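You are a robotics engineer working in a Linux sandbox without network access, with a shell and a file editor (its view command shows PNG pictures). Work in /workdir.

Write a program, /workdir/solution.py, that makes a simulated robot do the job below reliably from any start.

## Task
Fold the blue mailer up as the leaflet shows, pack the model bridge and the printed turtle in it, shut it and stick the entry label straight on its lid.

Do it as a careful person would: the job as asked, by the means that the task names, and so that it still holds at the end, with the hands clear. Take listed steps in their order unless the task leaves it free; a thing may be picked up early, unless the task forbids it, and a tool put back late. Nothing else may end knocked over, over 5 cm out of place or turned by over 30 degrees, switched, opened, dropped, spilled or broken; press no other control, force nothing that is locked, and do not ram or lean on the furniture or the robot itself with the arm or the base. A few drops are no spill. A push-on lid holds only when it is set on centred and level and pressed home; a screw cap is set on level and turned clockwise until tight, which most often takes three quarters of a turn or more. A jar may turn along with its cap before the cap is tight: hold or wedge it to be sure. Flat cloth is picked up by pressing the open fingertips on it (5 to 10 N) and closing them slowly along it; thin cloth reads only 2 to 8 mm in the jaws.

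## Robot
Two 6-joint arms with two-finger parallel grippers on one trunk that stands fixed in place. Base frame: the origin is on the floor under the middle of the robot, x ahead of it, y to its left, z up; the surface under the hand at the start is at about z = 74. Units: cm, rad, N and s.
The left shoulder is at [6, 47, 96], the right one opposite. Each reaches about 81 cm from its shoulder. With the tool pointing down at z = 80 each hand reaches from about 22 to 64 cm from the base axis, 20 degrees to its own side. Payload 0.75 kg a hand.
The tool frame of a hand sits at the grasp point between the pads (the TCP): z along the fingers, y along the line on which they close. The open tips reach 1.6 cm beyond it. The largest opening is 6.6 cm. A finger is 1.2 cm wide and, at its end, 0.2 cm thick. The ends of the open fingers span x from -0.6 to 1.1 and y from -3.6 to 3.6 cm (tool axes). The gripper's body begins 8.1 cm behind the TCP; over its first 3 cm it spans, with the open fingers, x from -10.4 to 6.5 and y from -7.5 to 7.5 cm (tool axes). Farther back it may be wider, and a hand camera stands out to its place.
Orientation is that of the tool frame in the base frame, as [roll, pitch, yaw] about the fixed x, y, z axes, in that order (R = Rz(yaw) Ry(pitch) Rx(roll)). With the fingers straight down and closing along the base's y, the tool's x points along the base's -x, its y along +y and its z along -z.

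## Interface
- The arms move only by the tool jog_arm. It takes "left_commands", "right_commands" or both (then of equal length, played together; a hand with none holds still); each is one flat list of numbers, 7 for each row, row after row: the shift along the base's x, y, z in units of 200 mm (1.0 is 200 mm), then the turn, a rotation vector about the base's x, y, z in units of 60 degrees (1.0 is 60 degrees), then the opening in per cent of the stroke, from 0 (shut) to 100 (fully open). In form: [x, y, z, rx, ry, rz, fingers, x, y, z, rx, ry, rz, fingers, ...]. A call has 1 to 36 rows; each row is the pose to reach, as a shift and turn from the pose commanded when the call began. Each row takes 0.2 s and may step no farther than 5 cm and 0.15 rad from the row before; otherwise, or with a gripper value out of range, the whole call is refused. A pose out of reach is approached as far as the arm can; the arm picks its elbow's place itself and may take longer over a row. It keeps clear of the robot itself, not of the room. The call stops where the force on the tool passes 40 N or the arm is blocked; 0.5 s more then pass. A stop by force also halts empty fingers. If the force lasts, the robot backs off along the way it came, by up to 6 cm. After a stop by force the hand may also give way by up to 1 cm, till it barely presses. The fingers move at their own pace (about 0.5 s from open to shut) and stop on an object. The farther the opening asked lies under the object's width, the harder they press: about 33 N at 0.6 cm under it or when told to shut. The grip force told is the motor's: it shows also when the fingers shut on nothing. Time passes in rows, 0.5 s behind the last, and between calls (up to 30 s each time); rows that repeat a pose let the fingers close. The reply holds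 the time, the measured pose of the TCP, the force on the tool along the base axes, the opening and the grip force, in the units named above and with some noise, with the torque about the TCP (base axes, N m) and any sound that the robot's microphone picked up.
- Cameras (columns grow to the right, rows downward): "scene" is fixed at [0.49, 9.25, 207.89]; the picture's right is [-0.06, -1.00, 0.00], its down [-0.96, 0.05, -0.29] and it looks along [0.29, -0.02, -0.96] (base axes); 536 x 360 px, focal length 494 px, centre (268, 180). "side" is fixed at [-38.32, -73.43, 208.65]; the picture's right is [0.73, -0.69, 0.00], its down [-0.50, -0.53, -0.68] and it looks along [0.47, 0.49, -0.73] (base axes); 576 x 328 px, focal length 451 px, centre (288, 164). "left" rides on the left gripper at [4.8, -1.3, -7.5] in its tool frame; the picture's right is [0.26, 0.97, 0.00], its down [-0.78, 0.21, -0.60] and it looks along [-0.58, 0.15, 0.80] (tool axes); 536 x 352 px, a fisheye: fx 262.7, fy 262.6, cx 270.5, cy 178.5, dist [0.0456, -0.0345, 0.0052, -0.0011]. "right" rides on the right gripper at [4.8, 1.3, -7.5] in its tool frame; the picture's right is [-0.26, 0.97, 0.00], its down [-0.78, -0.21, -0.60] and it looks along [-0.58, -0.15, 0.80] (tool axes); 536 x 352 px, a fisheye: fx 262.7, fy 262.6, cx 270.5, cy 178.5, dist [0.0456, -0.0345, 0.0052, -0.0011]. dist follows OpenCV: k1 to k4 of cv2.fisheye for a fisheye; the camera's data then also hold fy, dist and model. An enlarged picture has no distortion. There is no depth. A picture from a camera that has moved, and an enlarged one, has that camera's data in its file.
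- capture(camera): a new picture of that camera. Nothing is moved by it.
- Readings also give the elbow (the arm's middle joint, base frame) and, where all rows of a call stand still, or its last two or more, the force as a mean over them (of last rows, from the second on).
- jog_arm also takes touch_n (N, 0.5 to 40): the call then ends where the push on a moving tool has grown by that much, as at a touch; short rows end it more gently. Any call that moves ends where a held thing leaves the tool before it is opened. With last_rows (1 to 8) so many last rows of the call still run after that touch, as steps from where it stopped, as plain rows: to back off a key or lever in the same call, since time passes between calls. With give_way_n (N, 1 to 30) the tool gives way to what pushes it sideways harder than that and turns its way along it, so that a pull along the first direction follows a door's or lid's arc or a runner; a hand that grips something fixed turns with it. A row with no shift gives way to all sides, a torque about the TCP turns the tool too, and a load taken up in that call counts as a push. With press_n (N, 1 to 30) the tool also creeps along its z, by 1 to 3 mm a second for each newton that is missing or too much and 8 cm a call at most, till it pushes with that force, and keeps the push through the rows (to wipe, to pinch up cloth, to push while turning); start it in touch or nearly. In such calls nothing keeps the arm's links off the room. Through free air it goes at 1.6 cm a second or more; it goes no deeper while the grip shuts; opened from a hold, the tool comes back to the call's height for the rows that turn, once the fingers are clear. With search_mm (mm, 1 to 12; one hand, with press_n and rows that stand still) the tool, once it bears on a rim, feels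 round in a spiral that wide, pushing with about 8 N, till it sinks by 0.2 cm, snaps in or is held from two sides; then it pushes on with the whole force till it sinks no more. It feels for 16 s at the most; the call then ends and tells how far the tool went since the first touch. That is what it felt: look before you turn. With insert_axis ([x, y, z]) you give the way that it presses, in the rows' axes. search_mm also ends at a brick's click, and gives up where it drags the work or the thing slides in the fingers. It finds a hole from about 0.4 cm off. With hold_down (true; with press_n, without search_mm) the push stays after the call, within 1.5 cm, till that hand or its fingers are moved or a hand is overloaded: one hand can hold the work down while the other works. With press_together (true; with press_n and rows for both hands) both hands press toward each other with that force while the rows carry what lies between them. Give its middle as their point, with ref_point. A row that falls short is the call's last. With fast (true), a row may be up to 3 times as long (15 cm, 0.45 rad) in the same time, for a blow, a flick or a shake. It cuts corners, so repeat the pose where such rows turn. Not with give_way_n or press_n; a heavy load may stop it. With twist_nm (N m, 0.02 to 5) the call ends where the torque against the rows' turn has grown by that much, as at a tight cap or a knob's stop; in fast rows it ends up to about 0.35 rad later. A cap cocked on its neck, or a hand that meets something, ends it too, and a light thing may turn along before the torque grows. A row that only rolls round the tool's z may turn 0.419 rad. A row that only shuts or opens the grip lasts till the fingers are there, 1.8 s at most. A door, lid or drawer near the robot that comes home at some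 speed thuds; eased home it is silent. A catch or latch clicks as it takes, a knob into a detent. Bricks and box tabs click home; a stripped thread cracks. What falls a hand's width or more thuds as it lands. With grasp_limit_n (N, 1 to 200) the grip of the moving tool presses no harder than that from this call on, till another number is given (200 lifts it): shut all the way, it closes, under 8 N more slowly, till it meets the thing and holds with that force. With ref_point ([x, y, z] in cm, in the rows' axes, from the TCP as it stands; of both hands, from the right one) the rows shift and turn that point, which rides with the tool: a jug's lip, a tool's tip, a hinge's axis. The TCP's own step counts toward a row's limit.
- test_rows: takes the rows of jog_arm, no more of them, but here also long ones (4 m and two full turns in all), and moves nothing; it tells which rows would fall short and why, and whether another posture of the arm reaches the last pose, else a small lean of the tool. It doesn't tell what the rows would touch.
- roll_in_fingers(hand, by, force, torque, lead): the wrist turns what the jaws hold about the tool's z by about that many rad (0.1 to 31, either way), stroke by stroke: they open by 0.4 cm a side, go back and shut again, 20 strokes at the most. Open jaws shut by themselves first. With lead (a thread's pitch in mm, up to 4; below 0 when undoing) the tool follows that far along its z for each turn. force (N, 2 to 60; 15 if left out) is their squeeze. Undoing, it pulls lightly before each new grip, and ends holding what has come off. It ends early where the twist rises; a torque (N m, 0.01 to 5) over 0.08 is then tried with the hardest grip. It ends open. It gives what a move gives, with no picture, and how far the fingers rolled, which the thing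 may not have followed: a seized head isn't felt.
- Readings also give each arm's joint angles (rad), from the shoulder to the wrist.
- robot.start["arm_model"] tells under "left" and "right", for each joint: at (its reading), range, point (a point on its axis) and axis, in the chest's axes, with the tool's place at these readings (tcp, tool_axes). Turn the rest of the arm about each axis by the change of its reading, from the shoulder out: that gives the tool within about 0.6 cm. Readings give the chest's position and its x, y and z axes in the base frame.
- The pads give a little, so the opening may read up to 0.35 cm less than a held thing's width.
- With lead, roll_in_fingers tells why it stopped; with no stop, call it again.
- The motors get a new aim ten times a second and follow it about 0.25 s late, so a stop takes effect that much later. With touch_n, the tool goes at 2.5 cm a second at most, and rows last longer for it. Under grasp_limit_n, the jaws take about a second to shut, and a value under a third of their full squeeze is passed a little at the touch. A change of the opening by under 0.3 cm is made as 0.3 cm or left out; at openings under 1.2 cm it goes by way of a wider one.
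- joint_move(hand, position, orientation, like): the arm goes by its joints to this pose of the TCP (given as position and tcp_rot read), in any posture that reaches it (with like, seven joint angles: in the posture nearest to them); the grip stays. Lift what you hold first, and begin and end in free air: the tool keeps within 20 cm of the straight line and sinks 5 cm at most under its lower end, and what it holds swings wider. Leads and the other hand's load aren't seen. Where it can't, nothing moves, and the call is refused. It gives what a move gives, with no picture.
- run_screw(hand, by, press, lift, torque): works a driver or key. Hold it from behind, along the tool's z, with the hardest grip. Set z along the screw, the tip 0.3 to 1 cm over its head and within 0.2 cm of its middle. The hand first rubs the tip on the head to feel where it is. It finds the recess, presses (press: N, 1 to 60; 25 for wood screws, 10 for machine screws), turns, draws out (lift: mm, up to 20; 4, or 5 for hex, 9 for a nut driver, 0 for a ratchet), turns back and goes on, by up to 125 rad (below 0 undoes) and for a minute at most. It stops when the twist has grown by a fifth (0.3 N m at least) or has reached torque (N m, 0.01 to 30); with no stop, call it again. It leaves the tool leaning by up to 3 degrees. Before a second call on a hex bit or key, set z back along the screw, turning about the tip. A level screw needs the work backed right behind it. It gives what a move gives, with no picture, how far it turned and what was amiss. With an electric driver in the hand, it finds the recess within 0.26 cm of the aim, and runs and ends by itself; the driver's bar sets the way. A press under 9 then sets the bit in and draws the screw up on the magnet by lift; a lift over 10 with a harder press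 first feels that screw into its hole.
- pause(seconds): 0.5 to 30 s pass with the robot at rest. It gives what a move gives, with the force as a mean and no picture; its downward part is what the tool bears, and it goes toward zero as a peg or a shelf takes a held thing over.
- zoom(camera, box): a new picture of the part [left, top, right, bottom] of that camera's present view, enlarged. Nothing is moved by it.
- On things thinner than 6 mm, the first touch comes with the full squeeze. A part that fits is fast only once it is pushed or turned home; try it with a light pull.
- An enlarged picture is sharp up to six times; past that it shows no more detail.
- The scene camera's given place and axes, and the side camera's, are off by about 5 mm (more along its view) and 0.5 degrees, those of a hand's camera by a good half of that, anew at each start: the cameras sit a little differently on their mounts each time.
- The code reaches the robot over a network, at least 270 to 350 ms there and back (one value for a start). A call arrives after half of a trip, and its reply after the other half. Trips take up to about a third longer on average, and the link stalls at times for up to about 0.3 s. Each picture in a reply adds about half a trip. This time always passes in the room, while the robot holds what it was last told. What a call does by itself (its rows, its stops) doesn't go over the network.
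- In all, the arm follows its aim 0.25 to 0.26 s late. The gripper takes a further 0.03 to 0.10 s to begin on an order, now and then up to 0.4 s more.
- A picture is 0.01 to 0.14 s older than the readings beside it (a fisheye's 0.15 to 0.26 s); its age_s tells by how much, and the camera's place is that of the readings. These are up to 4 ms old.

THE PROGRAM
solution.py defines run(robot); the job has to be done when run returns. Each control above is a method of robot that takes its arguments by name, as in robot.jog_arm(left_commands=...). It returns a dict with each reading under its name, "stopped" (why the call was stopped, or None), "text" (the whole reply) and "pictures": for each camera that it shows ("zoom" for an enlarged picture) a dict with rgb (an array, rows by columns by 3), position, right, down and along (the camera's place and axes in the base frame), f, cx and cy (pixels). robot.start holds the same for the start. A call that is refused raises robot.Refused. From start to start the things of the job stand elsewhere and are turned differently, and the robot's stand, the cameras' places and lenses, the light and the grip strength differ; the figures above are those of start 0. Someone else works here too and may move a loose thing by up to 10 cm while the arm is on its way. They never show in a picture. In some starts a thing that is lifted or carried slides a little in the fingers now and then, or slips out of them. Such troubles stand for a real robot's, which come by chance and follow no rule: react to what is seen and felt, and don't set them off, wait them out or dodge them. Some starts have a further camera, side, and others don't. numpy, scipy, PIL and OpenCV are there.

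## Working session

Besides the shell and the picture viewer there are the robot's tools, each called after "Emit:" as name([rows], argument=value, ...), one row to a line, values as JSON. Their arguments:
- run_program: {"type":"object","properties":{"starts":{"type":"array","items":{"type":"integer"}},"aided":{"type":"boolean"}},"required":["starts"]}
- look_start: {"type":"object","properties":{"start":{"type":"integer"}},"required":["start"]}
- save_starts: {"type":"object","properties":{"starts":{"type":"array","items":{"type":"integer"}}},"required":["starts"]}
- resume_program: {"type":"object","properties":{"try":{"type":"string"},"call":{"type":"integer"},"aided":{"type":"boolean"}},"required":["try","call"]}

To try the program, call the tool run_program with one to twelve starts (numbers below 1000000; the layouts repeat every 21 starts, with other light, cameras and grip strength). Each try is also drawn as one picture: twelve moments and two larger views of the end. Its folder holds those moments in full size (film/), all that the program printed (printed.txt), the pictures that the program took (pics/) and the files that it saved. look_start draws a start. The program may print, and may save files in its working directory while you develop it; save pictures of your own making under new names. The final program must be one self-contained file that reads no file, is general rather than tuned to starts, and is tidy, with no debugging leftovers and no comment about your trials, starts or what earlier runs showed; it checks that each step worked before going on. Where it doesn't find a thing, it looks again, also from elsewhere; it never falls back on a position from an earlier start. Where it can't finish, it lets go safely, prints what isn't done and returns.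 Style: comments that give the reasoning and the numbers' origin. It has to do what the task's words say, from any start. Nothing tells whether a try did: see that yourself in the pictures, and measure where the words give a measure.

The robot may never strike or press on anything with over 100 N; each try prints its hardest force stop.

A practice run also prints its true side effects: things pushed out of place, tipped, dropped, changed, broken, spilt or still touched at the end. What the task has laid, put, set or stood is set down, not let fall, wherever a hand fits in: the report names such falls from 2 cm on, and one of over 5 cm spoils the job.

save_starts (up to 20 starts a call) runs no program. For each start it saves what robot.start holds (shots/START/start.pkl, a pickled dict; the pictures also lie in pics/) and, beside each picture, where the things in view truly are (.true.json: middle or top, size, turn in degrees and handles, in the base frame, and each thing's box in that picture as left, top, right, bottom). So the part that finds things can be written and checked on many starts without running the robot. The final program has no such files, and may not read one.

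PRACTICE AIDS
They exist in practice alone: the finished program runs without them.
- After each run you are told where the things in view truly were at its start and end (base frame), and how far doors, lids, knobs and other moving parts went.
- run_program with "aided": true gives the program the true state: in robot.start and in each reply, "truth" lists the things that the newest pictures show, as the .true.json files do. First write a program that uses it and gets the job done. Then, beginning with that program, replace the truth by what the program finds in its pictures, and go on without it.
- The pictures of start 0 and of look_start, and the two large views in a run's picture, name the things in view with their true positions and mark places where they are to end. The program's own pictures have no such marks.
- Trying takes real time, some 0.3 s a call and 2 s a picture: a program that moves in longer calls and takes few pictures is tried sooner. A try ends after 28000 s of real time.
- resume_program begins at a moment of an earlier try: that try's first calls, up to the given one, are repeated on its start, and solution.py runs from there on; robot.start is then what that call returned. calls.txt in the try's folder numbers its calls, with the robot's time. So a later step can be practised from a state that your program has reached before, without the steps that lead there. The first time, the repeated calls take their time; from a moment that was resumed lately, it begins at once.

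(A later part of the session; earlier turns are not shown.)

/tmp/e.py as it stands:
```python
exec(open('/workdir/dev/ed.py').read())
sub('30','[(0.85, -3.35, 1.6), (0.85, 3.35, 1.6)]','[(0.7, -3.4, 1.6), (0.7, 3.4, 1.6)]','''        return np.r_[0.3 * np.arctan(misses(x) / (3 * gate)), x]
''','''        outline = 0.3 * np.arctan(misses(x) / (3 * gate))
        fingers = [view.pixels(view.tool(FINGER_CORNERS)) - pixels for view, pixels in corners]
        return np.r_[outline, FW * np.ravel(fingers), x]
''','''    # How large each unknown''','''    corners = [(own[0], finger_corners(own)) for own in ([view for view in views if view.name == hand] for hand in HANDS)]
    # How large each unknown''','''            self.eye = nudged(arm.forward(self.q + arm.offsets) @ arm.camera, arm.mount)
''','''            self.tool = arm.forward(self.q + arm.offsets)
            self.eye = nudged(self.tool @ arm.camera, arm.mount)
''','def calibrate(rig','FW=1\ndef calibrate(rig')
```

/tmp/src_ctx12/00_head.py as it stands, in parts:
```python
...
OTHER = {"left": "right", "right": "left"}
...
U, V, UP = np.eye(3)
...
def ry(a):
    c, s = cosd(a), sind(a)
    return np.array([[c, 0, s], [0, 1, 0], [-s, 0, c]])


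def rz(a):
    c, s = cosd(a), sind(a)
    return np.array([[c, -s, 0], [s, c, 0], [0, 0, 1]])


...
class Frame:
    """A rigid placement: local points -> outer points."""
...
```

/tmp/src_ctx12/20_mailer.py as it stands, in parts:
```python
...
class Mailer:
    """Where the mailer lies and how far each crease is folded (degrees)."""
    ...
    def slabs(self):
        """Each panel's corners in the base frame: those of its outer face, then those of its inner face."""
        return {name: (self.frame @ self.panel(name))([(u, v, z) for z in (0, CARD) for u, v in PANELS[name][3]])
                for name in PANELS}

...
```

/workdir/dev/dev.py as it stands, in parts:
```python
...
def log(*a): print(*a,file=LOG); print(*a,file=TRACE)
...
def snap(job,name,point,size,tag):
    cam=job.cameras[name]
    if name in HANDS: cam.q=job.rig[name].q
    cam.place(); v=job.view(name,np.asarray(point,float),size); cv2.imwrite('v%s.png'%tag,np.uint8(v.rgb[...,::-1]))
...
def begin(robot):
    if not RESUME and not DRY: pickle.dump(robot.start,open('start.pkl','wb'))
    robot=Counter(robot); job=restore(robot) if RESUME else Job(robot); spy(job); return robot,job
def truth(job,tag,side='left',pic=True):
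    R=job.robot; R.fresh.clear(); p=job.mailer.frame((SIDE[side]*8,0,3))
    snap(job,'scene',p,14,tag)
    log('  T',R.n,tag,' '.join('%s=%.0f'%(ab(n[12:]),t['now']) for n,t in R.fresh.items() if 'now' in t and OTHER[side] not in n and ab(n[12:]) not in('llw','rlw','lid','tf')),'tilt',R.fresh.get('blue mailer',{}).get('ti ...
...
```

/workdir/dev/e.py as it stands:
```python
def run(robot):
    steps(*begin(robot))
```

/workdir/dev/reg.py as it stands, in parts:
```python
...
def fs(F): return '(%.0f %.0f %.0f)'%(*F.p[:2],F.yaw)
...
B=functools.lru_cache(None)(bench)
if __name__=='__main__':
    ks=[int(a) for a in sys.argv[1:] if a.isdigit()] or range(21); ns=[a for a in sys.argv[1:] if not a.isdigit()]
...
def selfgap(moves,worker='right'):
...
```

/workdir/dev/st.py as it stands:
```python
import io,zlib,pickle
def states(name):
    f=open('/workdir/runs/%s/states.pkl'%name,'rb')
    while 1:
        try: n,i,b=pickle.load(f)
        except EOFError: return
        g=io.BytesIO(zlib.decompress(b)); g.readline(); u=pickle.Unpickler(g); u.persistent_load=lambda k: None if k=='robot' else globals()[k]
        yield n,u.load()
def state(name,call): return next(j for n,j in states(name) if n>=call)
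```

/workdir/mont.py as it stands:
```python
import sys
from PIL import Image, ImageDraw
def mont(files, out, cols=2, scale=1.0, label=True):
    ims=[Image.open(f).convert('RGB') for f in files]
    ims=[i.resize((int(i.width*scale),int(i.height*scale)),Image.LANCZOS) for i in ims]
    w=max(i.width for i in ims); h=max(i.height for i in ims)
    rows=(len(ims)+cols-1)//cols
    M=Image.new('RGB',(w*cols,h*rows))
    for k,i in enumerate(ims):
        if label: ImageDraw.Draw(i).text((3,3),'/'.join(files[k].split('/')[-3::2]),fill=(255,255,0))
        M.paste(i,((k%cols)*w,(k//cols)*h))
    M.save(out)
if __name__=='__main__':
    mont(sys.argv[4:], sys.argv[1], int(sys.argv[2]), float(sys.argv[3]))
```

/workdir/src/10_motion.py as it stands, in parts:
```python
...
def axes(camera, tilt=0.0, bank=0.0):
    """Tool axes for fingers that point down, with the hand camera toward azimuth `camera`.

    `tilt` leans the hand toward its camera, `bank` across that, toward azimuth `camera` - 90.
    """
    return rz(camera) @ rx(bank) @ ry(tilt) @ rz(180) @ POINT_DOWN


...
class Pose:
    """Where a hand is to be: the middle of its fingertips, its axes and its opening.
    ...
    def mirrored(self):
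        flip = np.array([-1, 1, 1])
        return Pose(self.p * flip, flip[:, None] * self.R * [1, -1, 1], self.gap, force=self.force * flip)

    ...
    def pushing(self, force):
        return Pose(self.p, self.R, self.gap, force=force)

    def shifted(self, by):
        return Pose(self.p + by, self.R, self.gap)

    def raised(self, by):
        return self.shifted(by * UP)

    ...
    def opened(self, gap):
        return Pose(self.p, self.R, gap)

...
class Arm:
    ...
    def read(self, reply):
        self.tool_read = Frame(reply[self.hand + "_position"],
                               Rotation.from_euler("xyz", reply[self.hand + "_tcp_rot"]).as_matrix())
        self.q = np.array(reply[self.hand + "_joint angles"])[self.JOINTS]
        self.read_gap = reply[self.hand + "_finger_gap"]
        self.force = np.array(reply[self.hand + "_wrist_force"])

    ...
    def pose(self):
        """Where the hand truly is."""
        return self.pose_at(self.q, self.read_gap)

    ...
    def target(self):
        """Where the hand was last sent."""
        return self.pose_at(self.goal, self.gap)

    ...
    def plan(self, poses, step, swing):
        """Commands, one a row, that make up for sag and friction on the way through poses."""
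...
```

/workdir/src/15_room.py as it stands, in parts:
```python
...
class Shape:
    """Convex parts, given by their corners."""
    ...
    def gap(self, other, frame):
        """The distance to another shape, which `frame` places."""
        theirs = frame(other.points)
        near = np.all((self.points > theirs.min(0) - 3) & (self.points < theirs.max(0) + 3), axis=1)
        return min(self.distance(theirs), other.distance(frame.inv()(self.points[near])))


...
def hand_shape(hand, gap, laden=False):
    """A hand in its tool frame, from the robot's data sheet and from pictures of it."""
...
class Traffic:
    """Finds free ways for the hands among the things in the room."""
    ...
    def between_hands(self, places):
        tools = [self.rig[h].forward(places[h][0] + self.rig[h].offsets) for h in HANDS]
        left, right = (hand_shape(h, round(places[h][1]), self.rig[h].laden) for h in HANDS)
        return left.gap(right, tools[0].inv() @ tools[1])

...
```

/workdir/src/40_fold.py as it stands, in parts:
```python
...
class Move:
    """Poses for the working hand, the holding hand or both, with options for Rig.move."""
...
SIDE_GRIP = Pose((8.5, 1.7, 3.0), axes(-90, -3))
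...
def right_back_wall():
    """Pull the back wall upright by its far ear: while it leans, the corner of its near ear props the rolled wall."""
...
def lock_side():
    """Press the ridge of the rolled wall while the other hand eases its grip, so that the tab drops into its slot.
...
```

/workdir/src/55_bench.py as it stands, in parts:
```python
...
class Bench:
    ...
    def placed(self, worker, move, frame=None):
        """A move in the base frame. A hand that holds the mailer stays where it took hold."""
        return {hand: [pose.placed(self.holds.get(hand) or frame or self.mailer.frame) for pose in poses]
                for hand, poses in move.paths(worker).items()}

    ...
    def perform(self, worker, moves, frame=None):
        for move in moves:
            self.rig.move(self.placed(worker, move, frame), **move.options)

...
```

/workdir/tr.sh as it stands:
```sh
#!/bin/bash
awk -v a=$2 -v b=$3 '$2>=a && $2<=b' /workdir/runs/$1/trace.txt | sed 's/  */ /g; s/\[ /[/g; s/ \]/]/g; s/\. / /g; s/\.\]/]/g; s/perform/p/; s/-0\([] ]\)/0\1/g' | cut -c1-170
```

```bash
cd /workdir && ls runs/100_start17/pics | awk -F_ '$1>=258 && $1<=266' | grep png | tr '\n' ' '; ls runs/100_start17/film; cat mk.sh; cat dev/x.py | head -30
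```

```text
258_zoom.png 259_zoom.png 261_zoom.png 262_zoom.png 263_zoom.png 00_0s.png
01_26s.png
02_53s.png
03_90s.png
04_123s.png
05_162s.png
06_217s.png
07_277s.png
08_347s.png
09_463s.png
10_577s.png
11_700s.png
#!/usr/bin/env python3
import sys,glob,zlib,base64,os
os.chdir('/workdir')
exp=sys.argv[1] if len(sys.argv)>1 else 'dev/e.py'
s=''.join(open(f).read() for f in sorted(glob.glob('src/*.py')))
if exp!='final':
    res=name=None
    if len(sys.argv)>2:
        run,name=sys.argv[2].split(':'); d=sorted(glob.glob('runs/%s*'%run))[-1]
        if name[0]=='@':
            import pickle; f=open(d+'/states.pkl','rb')
            while 1:
                n,i,b=pickle.load(f)
                if n>=int(name[1:]): b=zlib.decompress(b); name='%d_'%(i-1); break
        else: b=open('%s/state_%s.pkl'%(d,name),'rb').read()
        res=base64.b64encode(zlib.compress(b)).decode(); print('resume',d,'call',int(b.split(b'\n')[0]))
    s+=open('dev/dev.py').read()+'RESUME=%r\nFROM=%r\n'%(res,name)+open(exp).read()
compile(s,'solution.py','exec'); open('solution.py','w').write(s)
def run(robot):
    robot,job=begin(robot); rig=job.rig; F=job.mailer.frame; a=rig['right']
    def probe(tag,pose):
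        p=pose.placed(F); q=a.ease(p.tool)[0]; H=hand_shape('right',round(pose.gap)); o=[]
        for f in (10,16,22,28,34,40):
            g=a.give(q,-f*UP); c=a.forward(q-a.sag(q)+g+np.sign(g)*a.band(q)); s=a.command
            r=robot.test_rows(right_commands=[float(n) for n in (*(c.p-s.p)/20,*to_rotvec(c.R@s.R.T)/np.radians(60),100*pose.gap/OPEN)])
            m=re.search(r'short by ([\d.]+)',r['text']); o.append('%d:%.1f/%s'%(f,PLATFORM_SHAPE.distance(c(H.points)),m and m[1]))
        log(tag,*o); return r['text']
    log(probe('front',Pose((0,-6.4,.5),axes(70,6),3))[:400])
    probe('front10',Pose((0,-6.4,.5),axes(70,10),3))
    probe('front10-2',Pose((0,-8.4,.5),axes(70,10),3))
    probe('front40',Pose((0,-6.4,.5),axes(45,10),3))
    for v in (-1.1,-3.1,-4.1): probe('floor%s'%v,Pose((0,v,.5),axes(0,0,12)))
```

```bash
cd /workdir && cat > dev/x.py <<'E'
def run(robot):
    robot,job=begin(robot); rig=job.rig; F=job.mailer.frame; w='right'; h=OTHER[w]; a=rig[h]
    P=lambda *m: job.perform(w,list(m))
    def st(): return 'e%s F%s'%(F.R.T@(a.pose.p-a.target.p),np.round(F.R.T@a.force))
    def hooked(): return (a.pose.p-a.target.p)[2]<-.55
    for k,du in enumerate((0.8,0.8,0.5,0.5,0.25,0,0,-0.3,-0.3)):
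        ridge = Pose((-9.4-du, -1.9, 6.3), rz(-45) @ ry(61) @ axes(-105))
        P(Move(hold=[ridge.raised(1.5),ridge.raised(1)],rest=2),Move(hold=[ridge.raised(0.3), ridge.pushing(-16 * UP), ridge.pushing(-34 * UP)], rest=2)); s1=st()
        if k in(0,5): snap(job,w,F((9,-1.9,6)),4,'p%d'%k); snap(job,h,F((9,-1.9,6)),4,'q%d'%k)
        if k==0: truth(job,'a',w)
        P(Move(SIDE_GRIP.opened(1.5), rest=3))
        if k==0: truth(job,'b',w)
        P(Move(hold=[ridge.pushing(-force * UP) for force in (28, 24, 20, 16, 12, 8, 34)], rest=2),Move(SIDE_GRIP, rest=3,grasp_limit_n=200),Move(hold=ridge.raised(1), rest=2))
        log(k,du,'press',s1,'up',st(),'HOOKED'*int(hooked()))
        if hooked():
            snap(job,w,F((9,-1.9,6)),4,'h%d'%k); snap(job,h,F((9,-1.9,6)),4,'i%d'%k)
            tw=lambda d,z=.3: Pose(ridge.p+z*UP,rz(d)@ridge.R)
            for name,ms in (('open',[Move(hold=ridge.raised(.3).opened(2),rest=3),Move(hold=ridge.raised(1).opened(2),rest=1)]),
                            ('out',[Move(hold=ridge.shifted((-1.5,0,.5)),step=.3,rest=2)]),
                            ('front',[Move(hold=ridge.shifted((0,-3,.5)),step=.3,rest=2)]),
                            ('twist',[Move(hold=[tw(-15),tw(0),tw(12),tw(0)],rest=2)])):
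                P(*ms); s=st(); last=ms[-1].hold[-1]; P(Move(hold=last.raised(7.6-last.p[2]),rest=2)); log('   ',name,s,'up',st(),'HOOKED'*int(hooked()))
                if not hooked(): break
            else: return
E
./mk.sh dev/x.py 100_start17:@253
```

```text
resume runs/100_start17 call 253
```

Emit:
resume_program(try="100_start17", call=253, aided=true)

```text
start 17: the program crashed; ended at 728 s after 62 calls; force stops 0; side effects: cp box right side is still touched; cp box right roll is still touched; cp box right inner is still touched; picture: runs/101_start17/film.png
truly, at the start (base frame, cm): blue mailer middle [39.4, 3.1, 74.1], turned -65.0 degrees; model bridge middle [64.3, 27.1, 74.9], turned -36.0 degrees; blue mailer inside top [39.8, 3.3, 74.3], turned -65.0 degrees; printed turtle middle [34.6, 30.2, 74.8], turned -130.0 degrees; entry label middle [54.4, -20.8, 81.5], turned -79.0 degrees; blue mailer right front ear middle [37.2, -9.5, 74.1], turned to -0.0 degrees (shut 90.0, open 0.0); blue mailer front wall middle [32.6, 0.0, 74.1], turned to 0.0 degrees (shut 90.0, open 0.0); blue mailer right outer wall middle [44.3, -7.5, 74.1], turned to -0.0 degrees (shut 90.0, open 0.0); blue mailer right wall top middle [45.7, -10.4, 74.1], turned to -0.0 degrees (shut 90.0, open 0.0); blue mailer right inner wall middle [47.0, -13.2, 74.1], turned to -0.0 degrees (shut 90.0, open 0.0); blue mailer left back ear middle [41.7, 15.7, 74.1], turned to 0.0 degrees (shut 90.0, open 0.0); blue mailer left inner wall middle [31.9, 19.4, 74.1], turned to -0.0 degrees (shut 90.0, open 0.0); blue mailer left wall top middle [33.2, 16.6, 74.1], turned to -0.0 degrees (shut 90.0, open 0.0); blue mailer right back ear middle [50.5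, -3.3, 74.1], turned to 0.0 degrees (shut 90.0, open 0.0); blue mailer left outer wall middle [34.5, 13.7, 74.1], turned to -0.0 degrees (shut 90.0, open 0.0); blue mailer left lid wing middle [48.8, 18.2, 74.1], turned to 0.0 degrees (shut 90.0, open 0.0)
truly, at the end (base frame, cm): blue mailer middle [40.3, 3.0, 74.3], turned -88.0 degrees; model bridge middle [64.3, 27.1, 74.9], turned -36.0 degrees; blue mailer inside top [40.7, 3.0, 74.4], turned -88.0 degrees; printed turtle middle [45.0, 46.1, 74.8], turned 179.0 degrees; entry label middle [54.4, -20.8, 81.5], turned -79.0 degrees; blue mailer right back ear middle [43.3, -5.5, 76.9], turned to 89.4 degrees (shut 90.0, open 0.0); blue mailer right wall top middle [40.8, -5.5, 80.0], turned to 93.1 degrees (shut 90.0, open 0.0); blue mailer right inner wall middle [40.7, -5.2, 77.2], turned to 87.5 degrees (shut 90.0, open 0.0); blue mailer right outer wall middle [40.7, -5.9, 77.2], turned to 89.6 degrees (shut 90.0, open 0.0); blue mailer right front ear middle [38.1, -5.6, 77.0], turned to 89.4 degrees (shut 90.0, open 0.0); blue mailer right lid wing middle [49.1, -6.5, 82.4], turned to 1.1 degrees (shut 90.0, open 0.0); blue mailer front wall middle [35.8, 2.8, 77.3], turned to 90.7 degrees (shut 90.0, open 0.0); blue mailer back wall middle [45.0, 3.1, 77.0], turned to 90.5 degrees (shut 90.0, open 0.0); blue mailer lid middle [48.8, 3.3, 82.3], turned to -54.9 degrees (shut 90.0, open 0.0); blue mailer left front ear middle [37.5, 11.5, 77.1], turned to 86.7 degrees (shut 90.0, open 0.0); blue mailer tuck flap middle [54.6, 3.5, 86.2], turned to 0.1 degrees (shut 90.0, open 0.0)
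truly, parts that move: blue mailer right front ear turns from 90 (shut) to 0 (open) degrees: -0 at the start, -25.4 to 155.1 on the way, 89.4 at the end; blue mailer front wall turns from 90 (shut) to 0 (open) degrees: 0 at the start, 0 to 147.4 on the way, 90.7 at the end; blue mailer right outer wall turns from 90 (shut) to 0 (open) degrees: -0 at the start, -0 to 90.5 on the way, 89.6 at the end; blue mailer right wall top turns from 90 (shut) to 0 (open) degrees: -0 at the start, -0.1 to 94.9 on the way, 93.1 at the end; blue mailer right inner wall turns from 90 (shut) to 0 (open) degrees: -0 at the start, -0 to 107.4 on the way, 87.5 at the end; blue mailer left back ear turns from 90 (shut) to 0 (open) degrees: 0 at the start, -78.4 to 159.8 on the way, 89.6 at the end; blue mailer left inner wall turns from 90 (shut) to 0 (open) degrees: -0 at the start, -0 to 0.1 on the way, 0.1 at the end; blue mailer left wall top turns from 90 (shut) to 0 (open) degrees: -0 at the start, -0.1 to -0 on the way, -0.1 at the end
Traceback (most recent call last):
  File "solution.py", line 2280, in run
    P(*ms); s=st(); last=ms[-1].hold[-1]; P(Move(hold=last.raised(7.6-last.p[2]),rest=2)); log('   ',name,s,'up',st(),'HOOKED'*int(hooked()))
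    ~^^^^^
  File "solution.py", line 2261, in <lambda>
    P=lambda *m: job.perform(w,list(m))
                 ~~~~~~~~~~~^^^^^^^^^^^
  File "solution.py", line 1744, in perform
    self.rig.move(self.placed(worker, move, frame), **move.options)
    ~~~~~~~~~~~~~^^^^^^^^^^^^^^^^^^^^^^^^^^^^^^^^^^^^^^^^^^^^^^^^^^
  File "solution.py", line 2179, in f
    r=old(s,*a,**k); after(s,r,*a,**k); return r
  File "solution.py", line 2179, in f
    r=old(s,*a,**k); after(s,r,*a,**k); return r
  File "solution.py", line 375, in move
    plans = {hand: self[hand].plan([poses] if isinstance(poses, Pose) else poses, step, swing)
                   ~~~~~~~~~~~~~~~^^^^^^^^^^^^^^^^^^^^^^^^^^^^^^^^^^^^^^^^^^^^^^^^^^^^^^^^^^^^
  File "solution.py", line 334, in plan
    path = [q0] * ramp + self.between(q0, pose, step, swing)
                         ~~~~~~~~~~~~^^^^^^^^^^^^^^^^^^^^^^^
  File "solution.py", line 307, in between
    q1 = self.angles_for(pose)
  File "solution.py", line 247, in angles_for
    raise OutOfReach(f"the {self.hand} arm cannot take its hand to {np.round(pose.p)}")
<run_path>.OutOfReach: the left arm cannot take its hand to [40. -8. 81.]
```

```bash
cd /workdir; cat runs/101_start17/log.txt | cut -c1-170; ls runs/101_start17/*.png; cd runs/101_start17; python3 ../../mont.py /tmp/a.png 3 0.9 vp0.png vp5.png vh?.png vq0.png vq5.png vi?.png
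```

```text
  !! 255 heard: click
  T 258 a rbe=89 rwt=90 riw=90 row=90 rfe=89 bw=91 fw=91 tilt 1
  T 260 b rbe=89 rwt=90 riw=89 row=90 rfe=89 bw=91 fw=91 tilt 0
0 0.8 press e[-0.1  0.1 -0.2] F[-2. -2. 29.] up e[-0.1 -0.  -0.2] F[ 5.  3. -6.] 
1 0.8 press e[-0.1 -0.  -0.3] F[ 1. -0. 26.] up e[-0.  -0.2 -0.1] F[ 5.  4. -8.] 
2 0.5 press e[-0.1  0.  -0.3] F[-1. -0. 28.] up e[-0.1  0.1  0. ] F[ 5.  4. -5.] 
3 0.5 press e[-0.1  0.  -0.3] F[-2. -1. 28.] up e[ 0.   0.1 -0. ] F[ 5.  3. -6.] 
4 0.25 press e[-0.  -0.  -0.3] F[ 4.  1. 25.] up e[-0.1  0.  -0.1] F[ 7.  3. -6.] 
5 0 press e[-0.1  0.1 -0.2] F[ 2. -0. 26.] up e[-0.3 -0.2 -1.2] F[  9.   5. -12.] HOOKED
    open e[-0.3  0.3 -0.3] F[ 8.  5. -8.] up e[-0.3  0.2 -0.5] F[ 9.  5. -9.] 
6 0 press e[-0.1  0.1 -0.2] F[-1. -2. 27.] up e[-0.3 -0.1 -1.2] F[ 9.  5. -6.] HOOKED
    open e[-0.2  0.2 -0.2] F[ 8.  6. -8.] up e[-0.3  0.2 -0.6] F[  8.   5. -10.] HOOKED
    out e[-0.9  0.8 -0.5] F[-10.  -3.   3.] up e[-1.1  0.7 -1.3] F[  4.   5. -11.] HOOKED
    front e[-1.3  1.8 -0.5] F[10.  9. -9.] up e[-1.4  1.5 -1.3] F[ 11.  10. -14.] HOOKED
runs/101_start17/film.png
runs/101_start17/va.png
runs/101_start17/vb.png
runs/101_start17/vh5.png
runs/101_start17/vh6.png
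runs/101_start17/vi5.png
runs/101_start17/vi6.png
runs/101_start17/vp0.png
runs/101_start17/vp5.png
runs/101_start17/vq0.png
runs/101_start17/vq5.png
```

View /tmp/a.png

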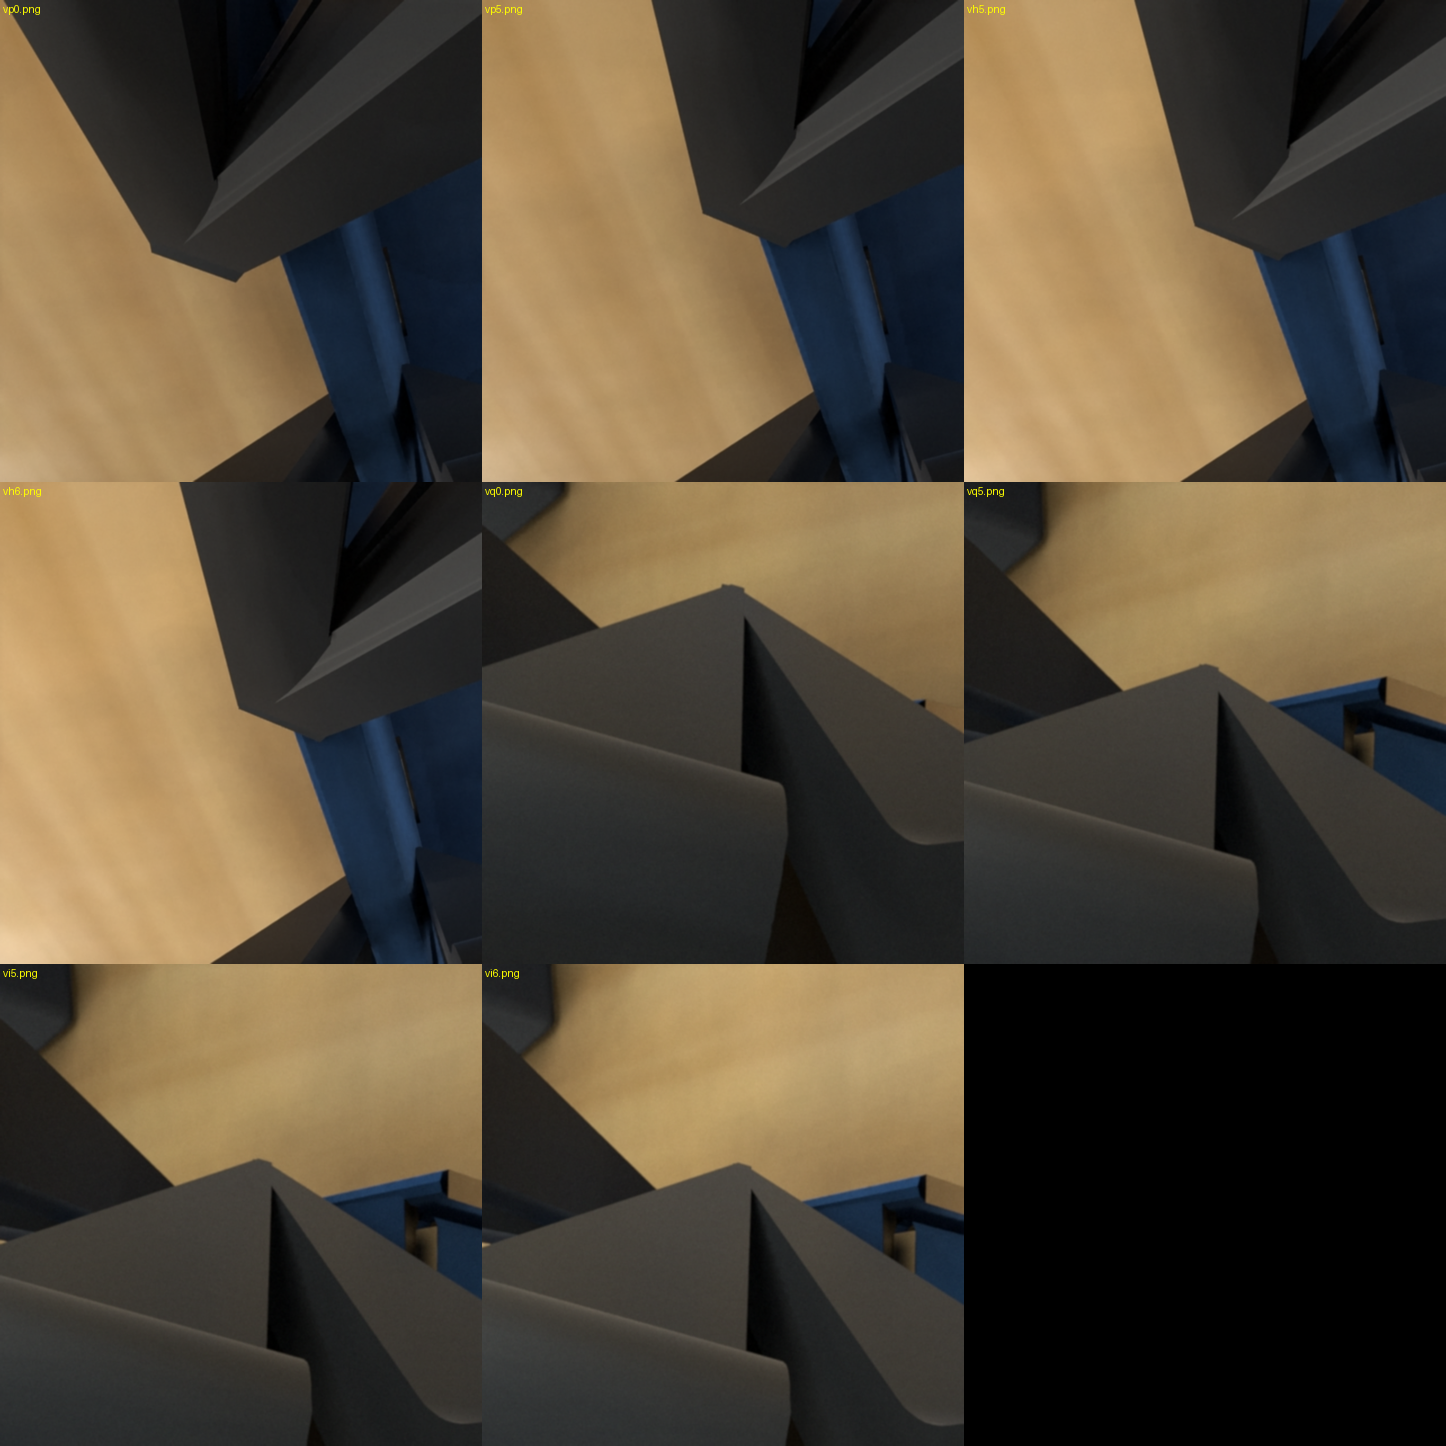

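```bash
cd /workdir && cat > /tmp/a2.py <<'E'
import sys; sys.argv=sys.argv[:1]
exec(open('/workdir/dev/reg.py').read().replace("__name__=='__main__'","False")); exec(open('/workdir/dev/st.py').read())
for u,v,az,t in((9.4,-1.9,-45,61),(10.2,-1.9,-45,61),(10.4,-1.9,-45,61),(10.4,-1.5,-45,61),(10.4,-1.2,-45,61),(10.4,-1.5,-45,64),(10.4,-1.9,-45,64)):
    r=Pose((-u,v,6.3),rz(az)@ry(t)@axes(-105))
    print(u,v,az,t,[selfgap([Move(SIDE_GRIP.opened(g),r.raised(z))]).split()[0] for g,z in((1,0),(1,1),(2,0))],selfgap([Move(SIDE_GRIP,r)]).split()[1],
      'front wall %.2f'%Shape([Mailer(Frame(),BOX).slabs['front wall']]).gap(hand_shape('left',0),r.mirrored().tool))
for name,call,w in(('100_start15',279,'right'),('100_start17',251,'right'),('100_start26',378,'right'),('100_start24',261,'right'),('100_start19',259,'right')):
  j=state(name,call); rig=j.rig; h=OTHER[w]; a=rig[h]; T=Traffic(rig,[]); o=[]
  for sh in((0,0,0),(3,0,0),(4,-2,0),(5,-3,0),(3,-5,0)):
    p0=right_back_wall()[-1].hold[-1].shifted(sh).mirrored().placed(j.mailer.frame)
    poses=[p0,j.placed(w,lock_side()[0])[h][0]]
    o.append(min(T.between_hands({h:(q,g),w:(rig[w].goal,0)}) for c,g,q,*_ in a.plan(poses,2,True)))
  print(name,fs(j.mailer.frame),np.array(o))
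E
OMP_NUM_THREADS=1 python3 /tmp/a2.py; ./tr.sh 100_start24 500 541 | cut -c1-140; cat src/45_label.py
```

```text
9.4 -1.9 -45 61 ['hh0.6@0.0', 'hh-0.0@0.0', 'hh0.6@0.0'] tab3.6@0.0 front wall 0.43
10.2 -1.9 -45 61 ['hh0.4@0.0', 'hh-0.3@0.0', 'hh0.4@0.0'] tab3.6@0.0 front wall 0.46
10.4 -1.9 -45 61 ['hh0.4@0.0', 'hh-0.4@0.0', 'hh0.4@0.0'] tab3.6@0.0 front wall 0.45
10.4 -1.5 -45 61 ['hh0.2@0.0', 'hh-0.6@0.0', 'hh0.2@0.0'] tab3.6@0.0 front wall 0.48
10.4 -1.2 -45 61 ['hh0.1@0.0', 'hh-0.8@0.0', 'hh0.1@0.0'] tab3.6@0.0 front wall 0.52
10.4 -1.5 -45 64 ['hh0.5@0.0', 'hh-0.3@0.0', 'hh0.5@0.0'] tab3.1@0.0 front wall 0.17
10.4 -1.9 -45 64 ['hh0.7@0.0', 'hh-0.1@0.0', 'hh0.7@0.0'] tab3.1@0.0 front wall 0.16
100_start15 (37 4 -94) [-0.6  1.   2.   2.7  2.5]
100_start17 (42 2 -90) [-0.3  1.3  2.4  3.   3. ]
100_start26 (34 10 -115) [2.8 3.2 3.3 3.3 3.3]
100_start24 (41 6 -111) [2.7 3.2 3.3 3.3 3.3]
100_start19 (41 2 -88) [-0.1  1.4  2.5  3.3  3.3]
 label_in 500 None
 m 502 f r [13.4 -3.7 8.5] e[-0.1 0.1 0.3] F[7 -3 2] g2.7
 m 503 f r [17.7 -2.2 7.5] e[-1 0.1 1.2] F[-3 -2 8] g2.8
 m 504 f r [17.6 -2.4 7.6] e[0 0.1 0.1] F[7 -3 10] g0.0
 m 505 f r [14.9 -7.6 10] e[-0.1 0 0] F[-7 4 -6] g0.0
 m 506 f l [-7.2 3.7 12] e[-0.2 0 -0.1] F[-6 -5 1] g0.0 | r [1.8 -1.3 10.8] e[-0.1 -0.1 0.1] F[10 -3 2] g0.0
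 l 509 (39.3 -10.8 -86) a0.93 e(0.2 -0.1 0)
 m 510 f l [-7.2 3.7 12.1] e[-0.3 -0.1 -0.1] F[-8 -7 -1] g0.0 | r [1.8 -1.3 10.7] e[0 -0.1 0.1] F[-11 4 -4] g0.0
 l 513 (39.3 -10.7 -87) a0.89 e(0.1 -0.1 -0)
 label_in 514 (0.2 -0.7 4)
 m 515 f r [1.5 -1.4 6.4] e[0.1 0.1 -0.1] F[9 -4 6] g0.0
 P 515 Once more: the left arm cannot take its hand to [42 -12 83].
 m 516 f l [-7.4 3.6 12] e[-0.2 0.1 0] F[-9 -8 0] g1.5
 m 517 f r [1.5 -1.3 6.3] e[-0.1 0.3 0.5] F[6 -4 6] g1.5
 m 518 f l [-61.3 -8.7 22] e[0.1 -0.1 -0.3] F[0 4 0] g1.5 | r [38.5 -14.6 22] e[0 0.1 0] F[1 5 2] g1.5
 l 519 (37.1 -12.3 -76) a0.98 e(0.0 -0.1 -0)
 l 520 (37.1 -12.3 -76) a0.98 e(0.0 -0.1 -0)
 label_in 521 None
 m 524 f r [21.7 -6.7 25] e[-0.2 -0.1 0.1] F[2 -6 -2] g6.6
 m 526 f r [4.5 7 25] e[0 -0.2 0] F[6 -9 -3] g6.6
 P 527 Once more: the right hand finds no free way to [77 27 82].
 m 528 f r [34 -19.1 22] e[0 -0.1 -0.1] F[2 4 1] g6.6
 l 529 (37.1 -12.3 -76) a0.98 e(0.0 -0.1 -1)
 l 530 (37.1 -12.3 -76) a0.98 e(0.0 -0.1 -0)
 label_in 531 None
 m 534 f r [21.7 -6.7 25] e[0.2 0.1 0] F[3 -6 -3] g6.6
 m 536 f r [4.6 7 25] e[-0.3 -0.2 -0.1] F[5 -7 0] g6.6
 P 537 Once more: the right hand finds no free way to [80 33 84].
 m 538 f r [34 -19.1 22] e[0 0.2 -0.1] F[1 3 1] g6.6
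 l 539 (37.1 -12.3 -76) a0.98 e(0.0 -0.1 -0)
 l 540 (37.1 -12.3 -76) a0.98 e(0.0 -0.1 -1)
 label_in 541 None
# ---------------------------------------------------------------- the label
# Label frame: x across it, y from its free (barcode) end into the feeder, origin in its middle.

LABEL_ON_LID = Frame((1.8, 0.2, 5.85))


def label_grip(side, pitch, gap=0.0, y=-2.3, z=0.0):
    """Jaws over and under the label's free end, from `side` degrees right of straight on."""
    return Pose((0, y, z), rx(-pitch) @ rz(side) @ rx(90) @ axes(0), gap)


def take_label(side, pitch):
    """The hand is pitched to keep it off the table and the robot's platform.

    So the lower finger scoops the label's end up, rather than push it toward the feeder.
    """
    grip = label_grip(side, pitch, z=0.6 * sind(pitch) ** 2)
    under = Pose((0, min(-2.5, 1.2 / np.tan(np.radians(pitch)) - 3.8), -1.3), grip.R, 2.7 / cosd(pitch), -UP)
    return [Move(under.backed(4.5).shifted(-sind(pitch) * V)),
            Move([under.shifted(-sind(pitch) * V), under], rest=1),
            Move([Pose(grip.p, grip.R, 1.5, -UP), grip], step=0.3, rest=4, grasp_limit_n=200),
            Move(grip.shifted((0, -6 * cosd(pitch / 2), 2 + 3 * sind(pitch / 2))), step=0.4)]


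def lay_label(side, slip=Frame()):
    """Set the far end down and hold it there, so that the near end comes off the finger under it.

    `slip` is how the label lies in the fingers, as against how it should.
    """
    # The lower finger is a wedge of 24 degrees, and has to clear the lid.
    pitch, last = np.interp(abs(side), [0, 20, 45], [26, 28, 38]), np.interp(abs(side), [45, 60], [5, 10])

    def held(slope):
        return label_grip(side, max(slope, pitch), 0, 3.5 - 5.8 * cosd(slope), 5.8 * sind(slope)).placed(slip.inv())

    def free(back):
        return Pose(held(last).p - back * V, held(last).R, 1.4, -UP)

    press = Pose((0, 2.5, 0.2), axes(-90, -4, -25))
    return [Move(held(30).raised(2), press.shifted((9, 1, 6))),
            Move([held(a) for a in (30, 20, 12, last)], step=0.3, rest=2),
            Move(hold=press.raised(3), swing=True, step=2),
            Move(hold=[press, press.pushing(-10 * UP)], step=0.5),
            Move(free(0), rest=3),
            Move(free(3), step=0.4),
            Move(hold=press.raised(2))]



def rub_label():
    """Press the label down along its length, a fingertip on either half."""
    dabs = [Pose((0, y, 0.2), axes(-90, 0, -10), 3.2) for y in (1.2, -0.2, -1.6, -2.8, 2.8)]
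    return [Move(dabs[0].raised(3)),
            Move([pose for dab in dabs for pose in (dab.raised(1), dab, dab.pushing(-9 * UP), dab.pushing(-9 * UP), dab.raised(1))]),
            Move(dabs[-1].raised(4))]
```

```bash
cd /workdir && sed -n 75,150p src/50_place.py; for s in 24 23 12 16 18 19; do echo "## $s"; awk '/^== 12/{p=1} p' runs/100_start$s/trace.txt | grep -E '^  (l|L|slide|label_in)' | cut -c3-60 | awk '{printf "%s; ", $0} END{print ""}' | sed 's/ a[01]\.[0-9]*//g' | cut -c1-700; done
```

```text
    def place(frame):
        return np.r_[frame(middle)[:2], frame.yaw]

    def spare(R):
        limits = [bench.room.distance(spots + outline @ R.T), bench.on_table(spots + (0.6 * FLOOR - middle) @ R.T)]
        if holder:
            grip = FRONT_GRIP.of(holder).shifted(-middle).placed(Frame(R=R)).tool
            limits.append(3 * bench.rig[holder].ease(Frame(spots[:, 0] + grip.p, grip.R))[1])
        return np.min(limits, axis=0)

    middle, low, size, counts = 3.3 * V, np.array([20, -36, 0]), np.array([2, 2, 7.5]), np.array([24, 40, 48])
    outline = lowest(Mailer(Frame(), bench.mailer.folds).shape.points, 2.0) - middle
    spots = block(*(low[i] + size[i] * np.arange(counts[i]) for i in (0, 1)), [TABLE_Z])[:, None]
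    spares = np.stack([spare(rz(yaw)) for yaw in size[2] * np.arange(counts[2])], -1).reshape(counts)
    toll = np.interp(spares, [-5, 0, 1, 2, 4], [500, 40, 6, 1.5, 0])
    toll[0] = toll[:, 0] = 1e4                        # only the turn wraps round
    steps = block(*3 * [(-1, 0, 1)]).astype(int)
    lengths = np.linalg.norm(steps, axis=1)
    first, last = (np.round((place(frame) - low) / size).astype(int) for frame in (bench.mailer.frame, goal))
    ahead, before = np.full(counts, 1e6), None
    ahead[tuple(last % counts)] = 0
    while not np.array_equal(ahead, before):
        before = ahead
        ahead = np.minimum(ahead, toll + ndimage.grey_erosion(ahead, structure=-lengths.reshape(3, 3, 3), mode="wrap"))
    cells = [first]
    while ahead[tuple(cells[-1] % counts)] > 0:
        cells.append(cells[-1] + steps[np.argmin(ahead[tuple(((cells[-1] + steps) % counts).T)] + 0.99 * lengths)])
    end = place(goal)
    end[2] = size[2] * cells[-1][2] + wrap(end[2] - size[2] * cells[-1][2])
    way = np.array([place(bench.mailer.frame), *(low + size * cell for cell in cells[1:-1]), end])
    for _ in range(3):
        way[1:-1] = (way[:-2] + 2 * way[1:-1] + way[2:]) / 4
    along = np.r_[0, np.cumsum(np.linalg.norm(np.diff(way, axis=0) * (1, 1, 0.3), axis=1))]
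    way = np.column_stack([np.interp(np.linspace(0, along[-1], int(along[-1]) + 2), along, part) for part in way.T])
    return [on_table(*spot) @ Frame(-middle) for spot in way]


DRAG_PRESS = 19                           # N; 0.45 of that is the card's friction on the table
STROKE = 16                               # cm at most, for the fingers creep over the card by a tenth of their way


def stroke(bench, frames):
    """Tracks for the fingertips of both hands, pressed on flat card, that slide it along the first of `frames`.

    The farther apart they press, the better the card follows a turn.
    """
    def track(hand, spot, R):
        poses = []
        for frame, way in zip(frames[:STROKE], np.gradient([frame(spot) for frame in frames], axis=0)):
            pose = Pose(frame(spot), R, 1.0, force=DRAG_PRESS * (0.45 * unit(way + 1e-3 * UP) - UP))
            q, ease = bench.rig[hand].ease(pose.tool)
            if (min(ease - 0.5, bench.on_table(pose.p[None]) - 2) < 0 or clearance(bench.rig[hand], q, 1, bench.room) < 1.2
                    or leeway(bench.rig[hand], pose) < 0.8
                    or raised and raised.gap(hand_shape(hand, 1), frame.inv() @ pose.tool) < 1):
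                break
            poses.append(pose)
        return poses

    def tracks(hand):
        leans = [axes(-90 * SIDE[hand], 20), axes(-90 * SIDE[hand], -3)]
        found = (max((track(hand, spot, R) for R in leans), key=len) for spot in spots)
        return [poses for poses in found if len(poses) > 1]

    def worth(pair):
        return min(map(len, pair)) * (np.linalg.norm(pair[0][0].p - pair[1][0].p) - 8)

    slabs = Mailer(Frame(), bench.mailer.folds).slabs.values()
    flat = [slab for slab in slabs if slab[:, 2].max() <= 0.8]
    raised = len(flat) < len(slabs) and Shape([slab for slab in slabs if slab[:, 2].max() > 0.8])
    spots = [spot for slab in flat for (u, v, _), (width, depth, _) in [(slab.mean(0), np.ptp(slab, axis=0))] if width > 2
             for spot in block(u + np.unique(np.array([-5, 5]) * (width > 13)), v + np.unique(np.array([-2.5, 2.5]) * (depth > 8.5)), [0.5])]
    for pair in sorted(itertools.product(*map(tracks, HANDS)), key=worth, reverse=True):
        if all(hand_shape("left", 1).gap(hand_shape("right", 1), left.tool.inv() @ right.tool) > 2 for left, right in zip(*pair)):
            return dict(zip(HANDS, zip(*zip(*pair))))
    raise Trouble("the hands find no hold by which to slide the blank")

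## 24
l 477 (37.1 -7.7 -86) e(0.1 -0.1 -1); slide 477 (37.0 -7.5 -85) got (37.1 -7.7 -86); l 482 (37.7 -7.7 -87) e(-0.0 -0.1 -0); l 486 (37.8 -7.6 -88) e(-0.1 -0.0 -0); L 498 (37.7 -7.7 -88) e(0.1 -0.1 -0) lid=91 tf=88; l 499 (37.7 -7.7 -88) e(0.1 -0.1 -1); label_in 500 None; l 509 (39.3 -10.8 -86) e(0.2 -0.1 0); l 513 (39.3 -10.7 -87) e(0.1 -0.1 -0); label_in 514 (0.2 -0.7 4); l 519 (37.1 -12.3 -76) e(0.0 -0.1 -0); l 520 (37.1 -12.3 -76) e(0.0 -0.1 -0); label_in 521 None; l 529 (37.1 -12.3 -76) e(0.0 -0.1 -1); l 530 (37.1 -12.3 -76) e(0.0 -0.1 -0); label_in 531 None; l 539 (37.1 -12.3 -76) e(0.0 -0.1 -0); l 540 (37.1 -12.3 -76) e(0.0 -0.1 -1); label_in 541 None; 
## 23
l 464 (38.1 -0.0 -100) e(-0.1 -0.1 1); slide 464 (38.0 0.0 -100) got (38.1 -0.0 -100); l 468 (38.9 -0.4 -102) e(-0.0 -0.1 1); l 472 (38.9 -0.4 -102) e(-0.0 -0.1 1); L 484 (38.9 -0.2 -102) e(-0.0 -0.2 0) lid=91 tf=88; l 485 (38.9 -0.3 -102) e(-0.0 -0.2 0); label_in 486 None; l 497 (38.9 -0.2 -101) e(-0.1 -0.2 1); label_in 498 (-0.2 -0.6 -1); l 506 (38.9 -0.3 -101) e(-0.1 -0.2 0); label_in 507 (-0.2 -0.5 2); l 508 (38.9 -0.3 -101) e(-0.1 -0.2 1); label_in 509 (-0.2 -0.5 2); l 510 (38.9 -0.3 -102) e(-0.1 -0.2 0); label_in 511 (-0.2 -0.5 2); l 512 (38.9 -0.3 -101) e(-0.1 -0.2 1); label_in 513 (-0.2 -0.5 2); l 516 (39.0 -0.4 -101) e(-0.0 -0.1 1); l 521 (38.9 -0.2 -101) e(-0.1 -0.2 1); label_in 52
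## 12
l 433 (36.6 -4.8 -88) e(0.1 -0.0 0); slide 433 (37.0 -4.5 -85) got (36.6 -4.8 -88); l 438 (37.4 -4.8 -89) e(0.1 -0.0 0); l 442 (37.5 -4.7 -89) e(-0.0 0.1 0); L 454 (37.4 -4.8 -90) e(0.0 -0.1 -0) lid=91 tf=88; l 455 (37.3 -4.8 -90) e(0.0 -0.1 -0); label_in 456 None; l 466 (37.3 -4.8 -89) e(0.0 -0.1 -0); label_in 467 (-0.1 -0.3 0); l 476 (37.3 -4.6 -89) e(0.1 -0.0 0); label_in 477 (0.1 -0.1 0); l 478 (37.3 -4.6 -89) e(0.1 -0.0 0); label_in 479 (0.1 -0.1 0); l 480 (37.3 -4.6 -89) e(0.1 -0.0 1); label_in 481 (0.1 -0.1 0); l 482 (37.3 -4.6 -89) e(0.1 -0.0 0); label_in 483 (0.1 -0.1 0); l 486 (37.4 -4.6 -89) e(0.0 0.1 1); l 491 (37.3 -4.6 -89) e(0.1 -0.0 0); label_in 492 (0.1 -0.1 0); 
## 16
l 450 (39.0 -4.5 -85) e(0.0 -0.1 0); slide 450 (39.0 -4.5 -85) got (39.0 -4.5 -85); l 455 (39.8 -4.5 -87) e(-0.1 -0.1 -0); l 459 (39.9 -4.4 -87) e(-0.1 0.1 -0); L 471 (39.8 -4.5 -87) e(-0.0 -0.1 -1) lid=91 tf=88; l 472 (39.8 -4.5 -87) e(-0.0 -0.1 -1); label_in 473 None; l 482 (39.8 -4.5 -87) e(-0.0 -0.1 -1); label_in 483 (-0.2 -0.4 0); l 491 (39.7 -4.4 -87) e(-0.1 -0.1 -0); label_in 492 (-0.1 -0.2 0); l 493 (39.7 -4.4 -87) e(-0.0 -0.1 -0); label_in 494 (-0.1 -0.2 0); l 495 (39.7 -4.4 -87) e(-0.1 -0.1 -0); label_in 496 (-0.1 -0.2 0); l 497 (39.7 -4.4 -87) e(-0.1 -0.1 -0); label_in 498 (-0.1 -0.2 0); l 501 (39.8 -4.4 -87) e(-0.1 -0.0 -0); l 506 (39.8 -4.4 -87) e(-0.1 -0.1 -0); label_in 507 (-0
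## 18
l 477 (38.1 -0.1 -100) e(0.0 0.1 0); slide 477 (38.0 0.0 -100) got (38.1 -0.1 -100); l 481 (38.9 -0.4 -101) e(0.1 0.1 -0); l 485 (38.9 -0.3 -101) e(-0.0 0.1 -1); L 497 (38.8 -0.3 -102) e(0.0 -0.0 0) lid=91 tf=88; l 498 (38.8 -0.3 -102) e(0.1 -0.0 0); label_in 499 None; l 510 (38.7 -0.3 -102) e(0.0 -0.1 0); label_in 511 (-0.1 -0.4 0); l 519 (38.7 -0.2 -102) e(0.0 -0.1 -0); label_in 520 (-0.1 -0.1 -1); l 521 (38.7 -0.3 -102) e(0.0 -0.1 -0); label_in 522 (-0.1 -0.1 -1); l 523 (38.7 -0.3 -102) e(0.0 -0.1 -0); label_in 524 (-0.1 -0.1 -1); l 525 (38.7 -0.3 -102) e(0.0 -0.1 -0); label_in 526 (-0.1 -0.1 -1); l 529 (38.8 -0.2 -102) e(-0.0 -0.1 -0); l 534 (38.7 -0.3 -102) e(0.1 -0.1 -0); label_in 535 
## 19
l 457 (39.0 -4.6 -91) e(-0.1 -0.1 -0); slide 457 (39.0 -4.5 -90) got (39.0 -4.6 -91); l 462 (39.9 -4.8 -93) e(-0.0 -0.1 -0); l 466 (40.0 -4.8 -93) e(-0.0 0.1 -0); L 478 (39.9 -4.8 -93) e(0.1 -0.1 0) lid=91 tf=88; l 479 (39.9 -4.8 -93) e(0.1 -0.1 1); label_in 480 None; l 489 (39.8 -4.9 -92) e(0.2 -0.1 2); label_in 490 (-0.2 -0.6 2); l 498 (39.9 -4.8 -93) e(-0.0 -0.1 0); label_in 499 (0.1 -0.3 4); l 500 (39.9 -4.8 -93) e(-0.0 -0.1 0); label_in 501 (0.1 -0.3 4); l 502 (39.9 -4.8 -93) e(-0.0 -0.1 0); label_in 503 (0.1 -0.3 4); l 504 (39.9 -4.8 -93) e(-0.0 -0.1 0); label_in 505 (0.1 -0.2 4); l 508 (39.9 -4.8 -93) e(-0.0 -0.0 0); l 513 (40.0 -4.7 -93) e(-0.0 -0.1 0); label_in 514 (0.1 -0.2 4); 
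```

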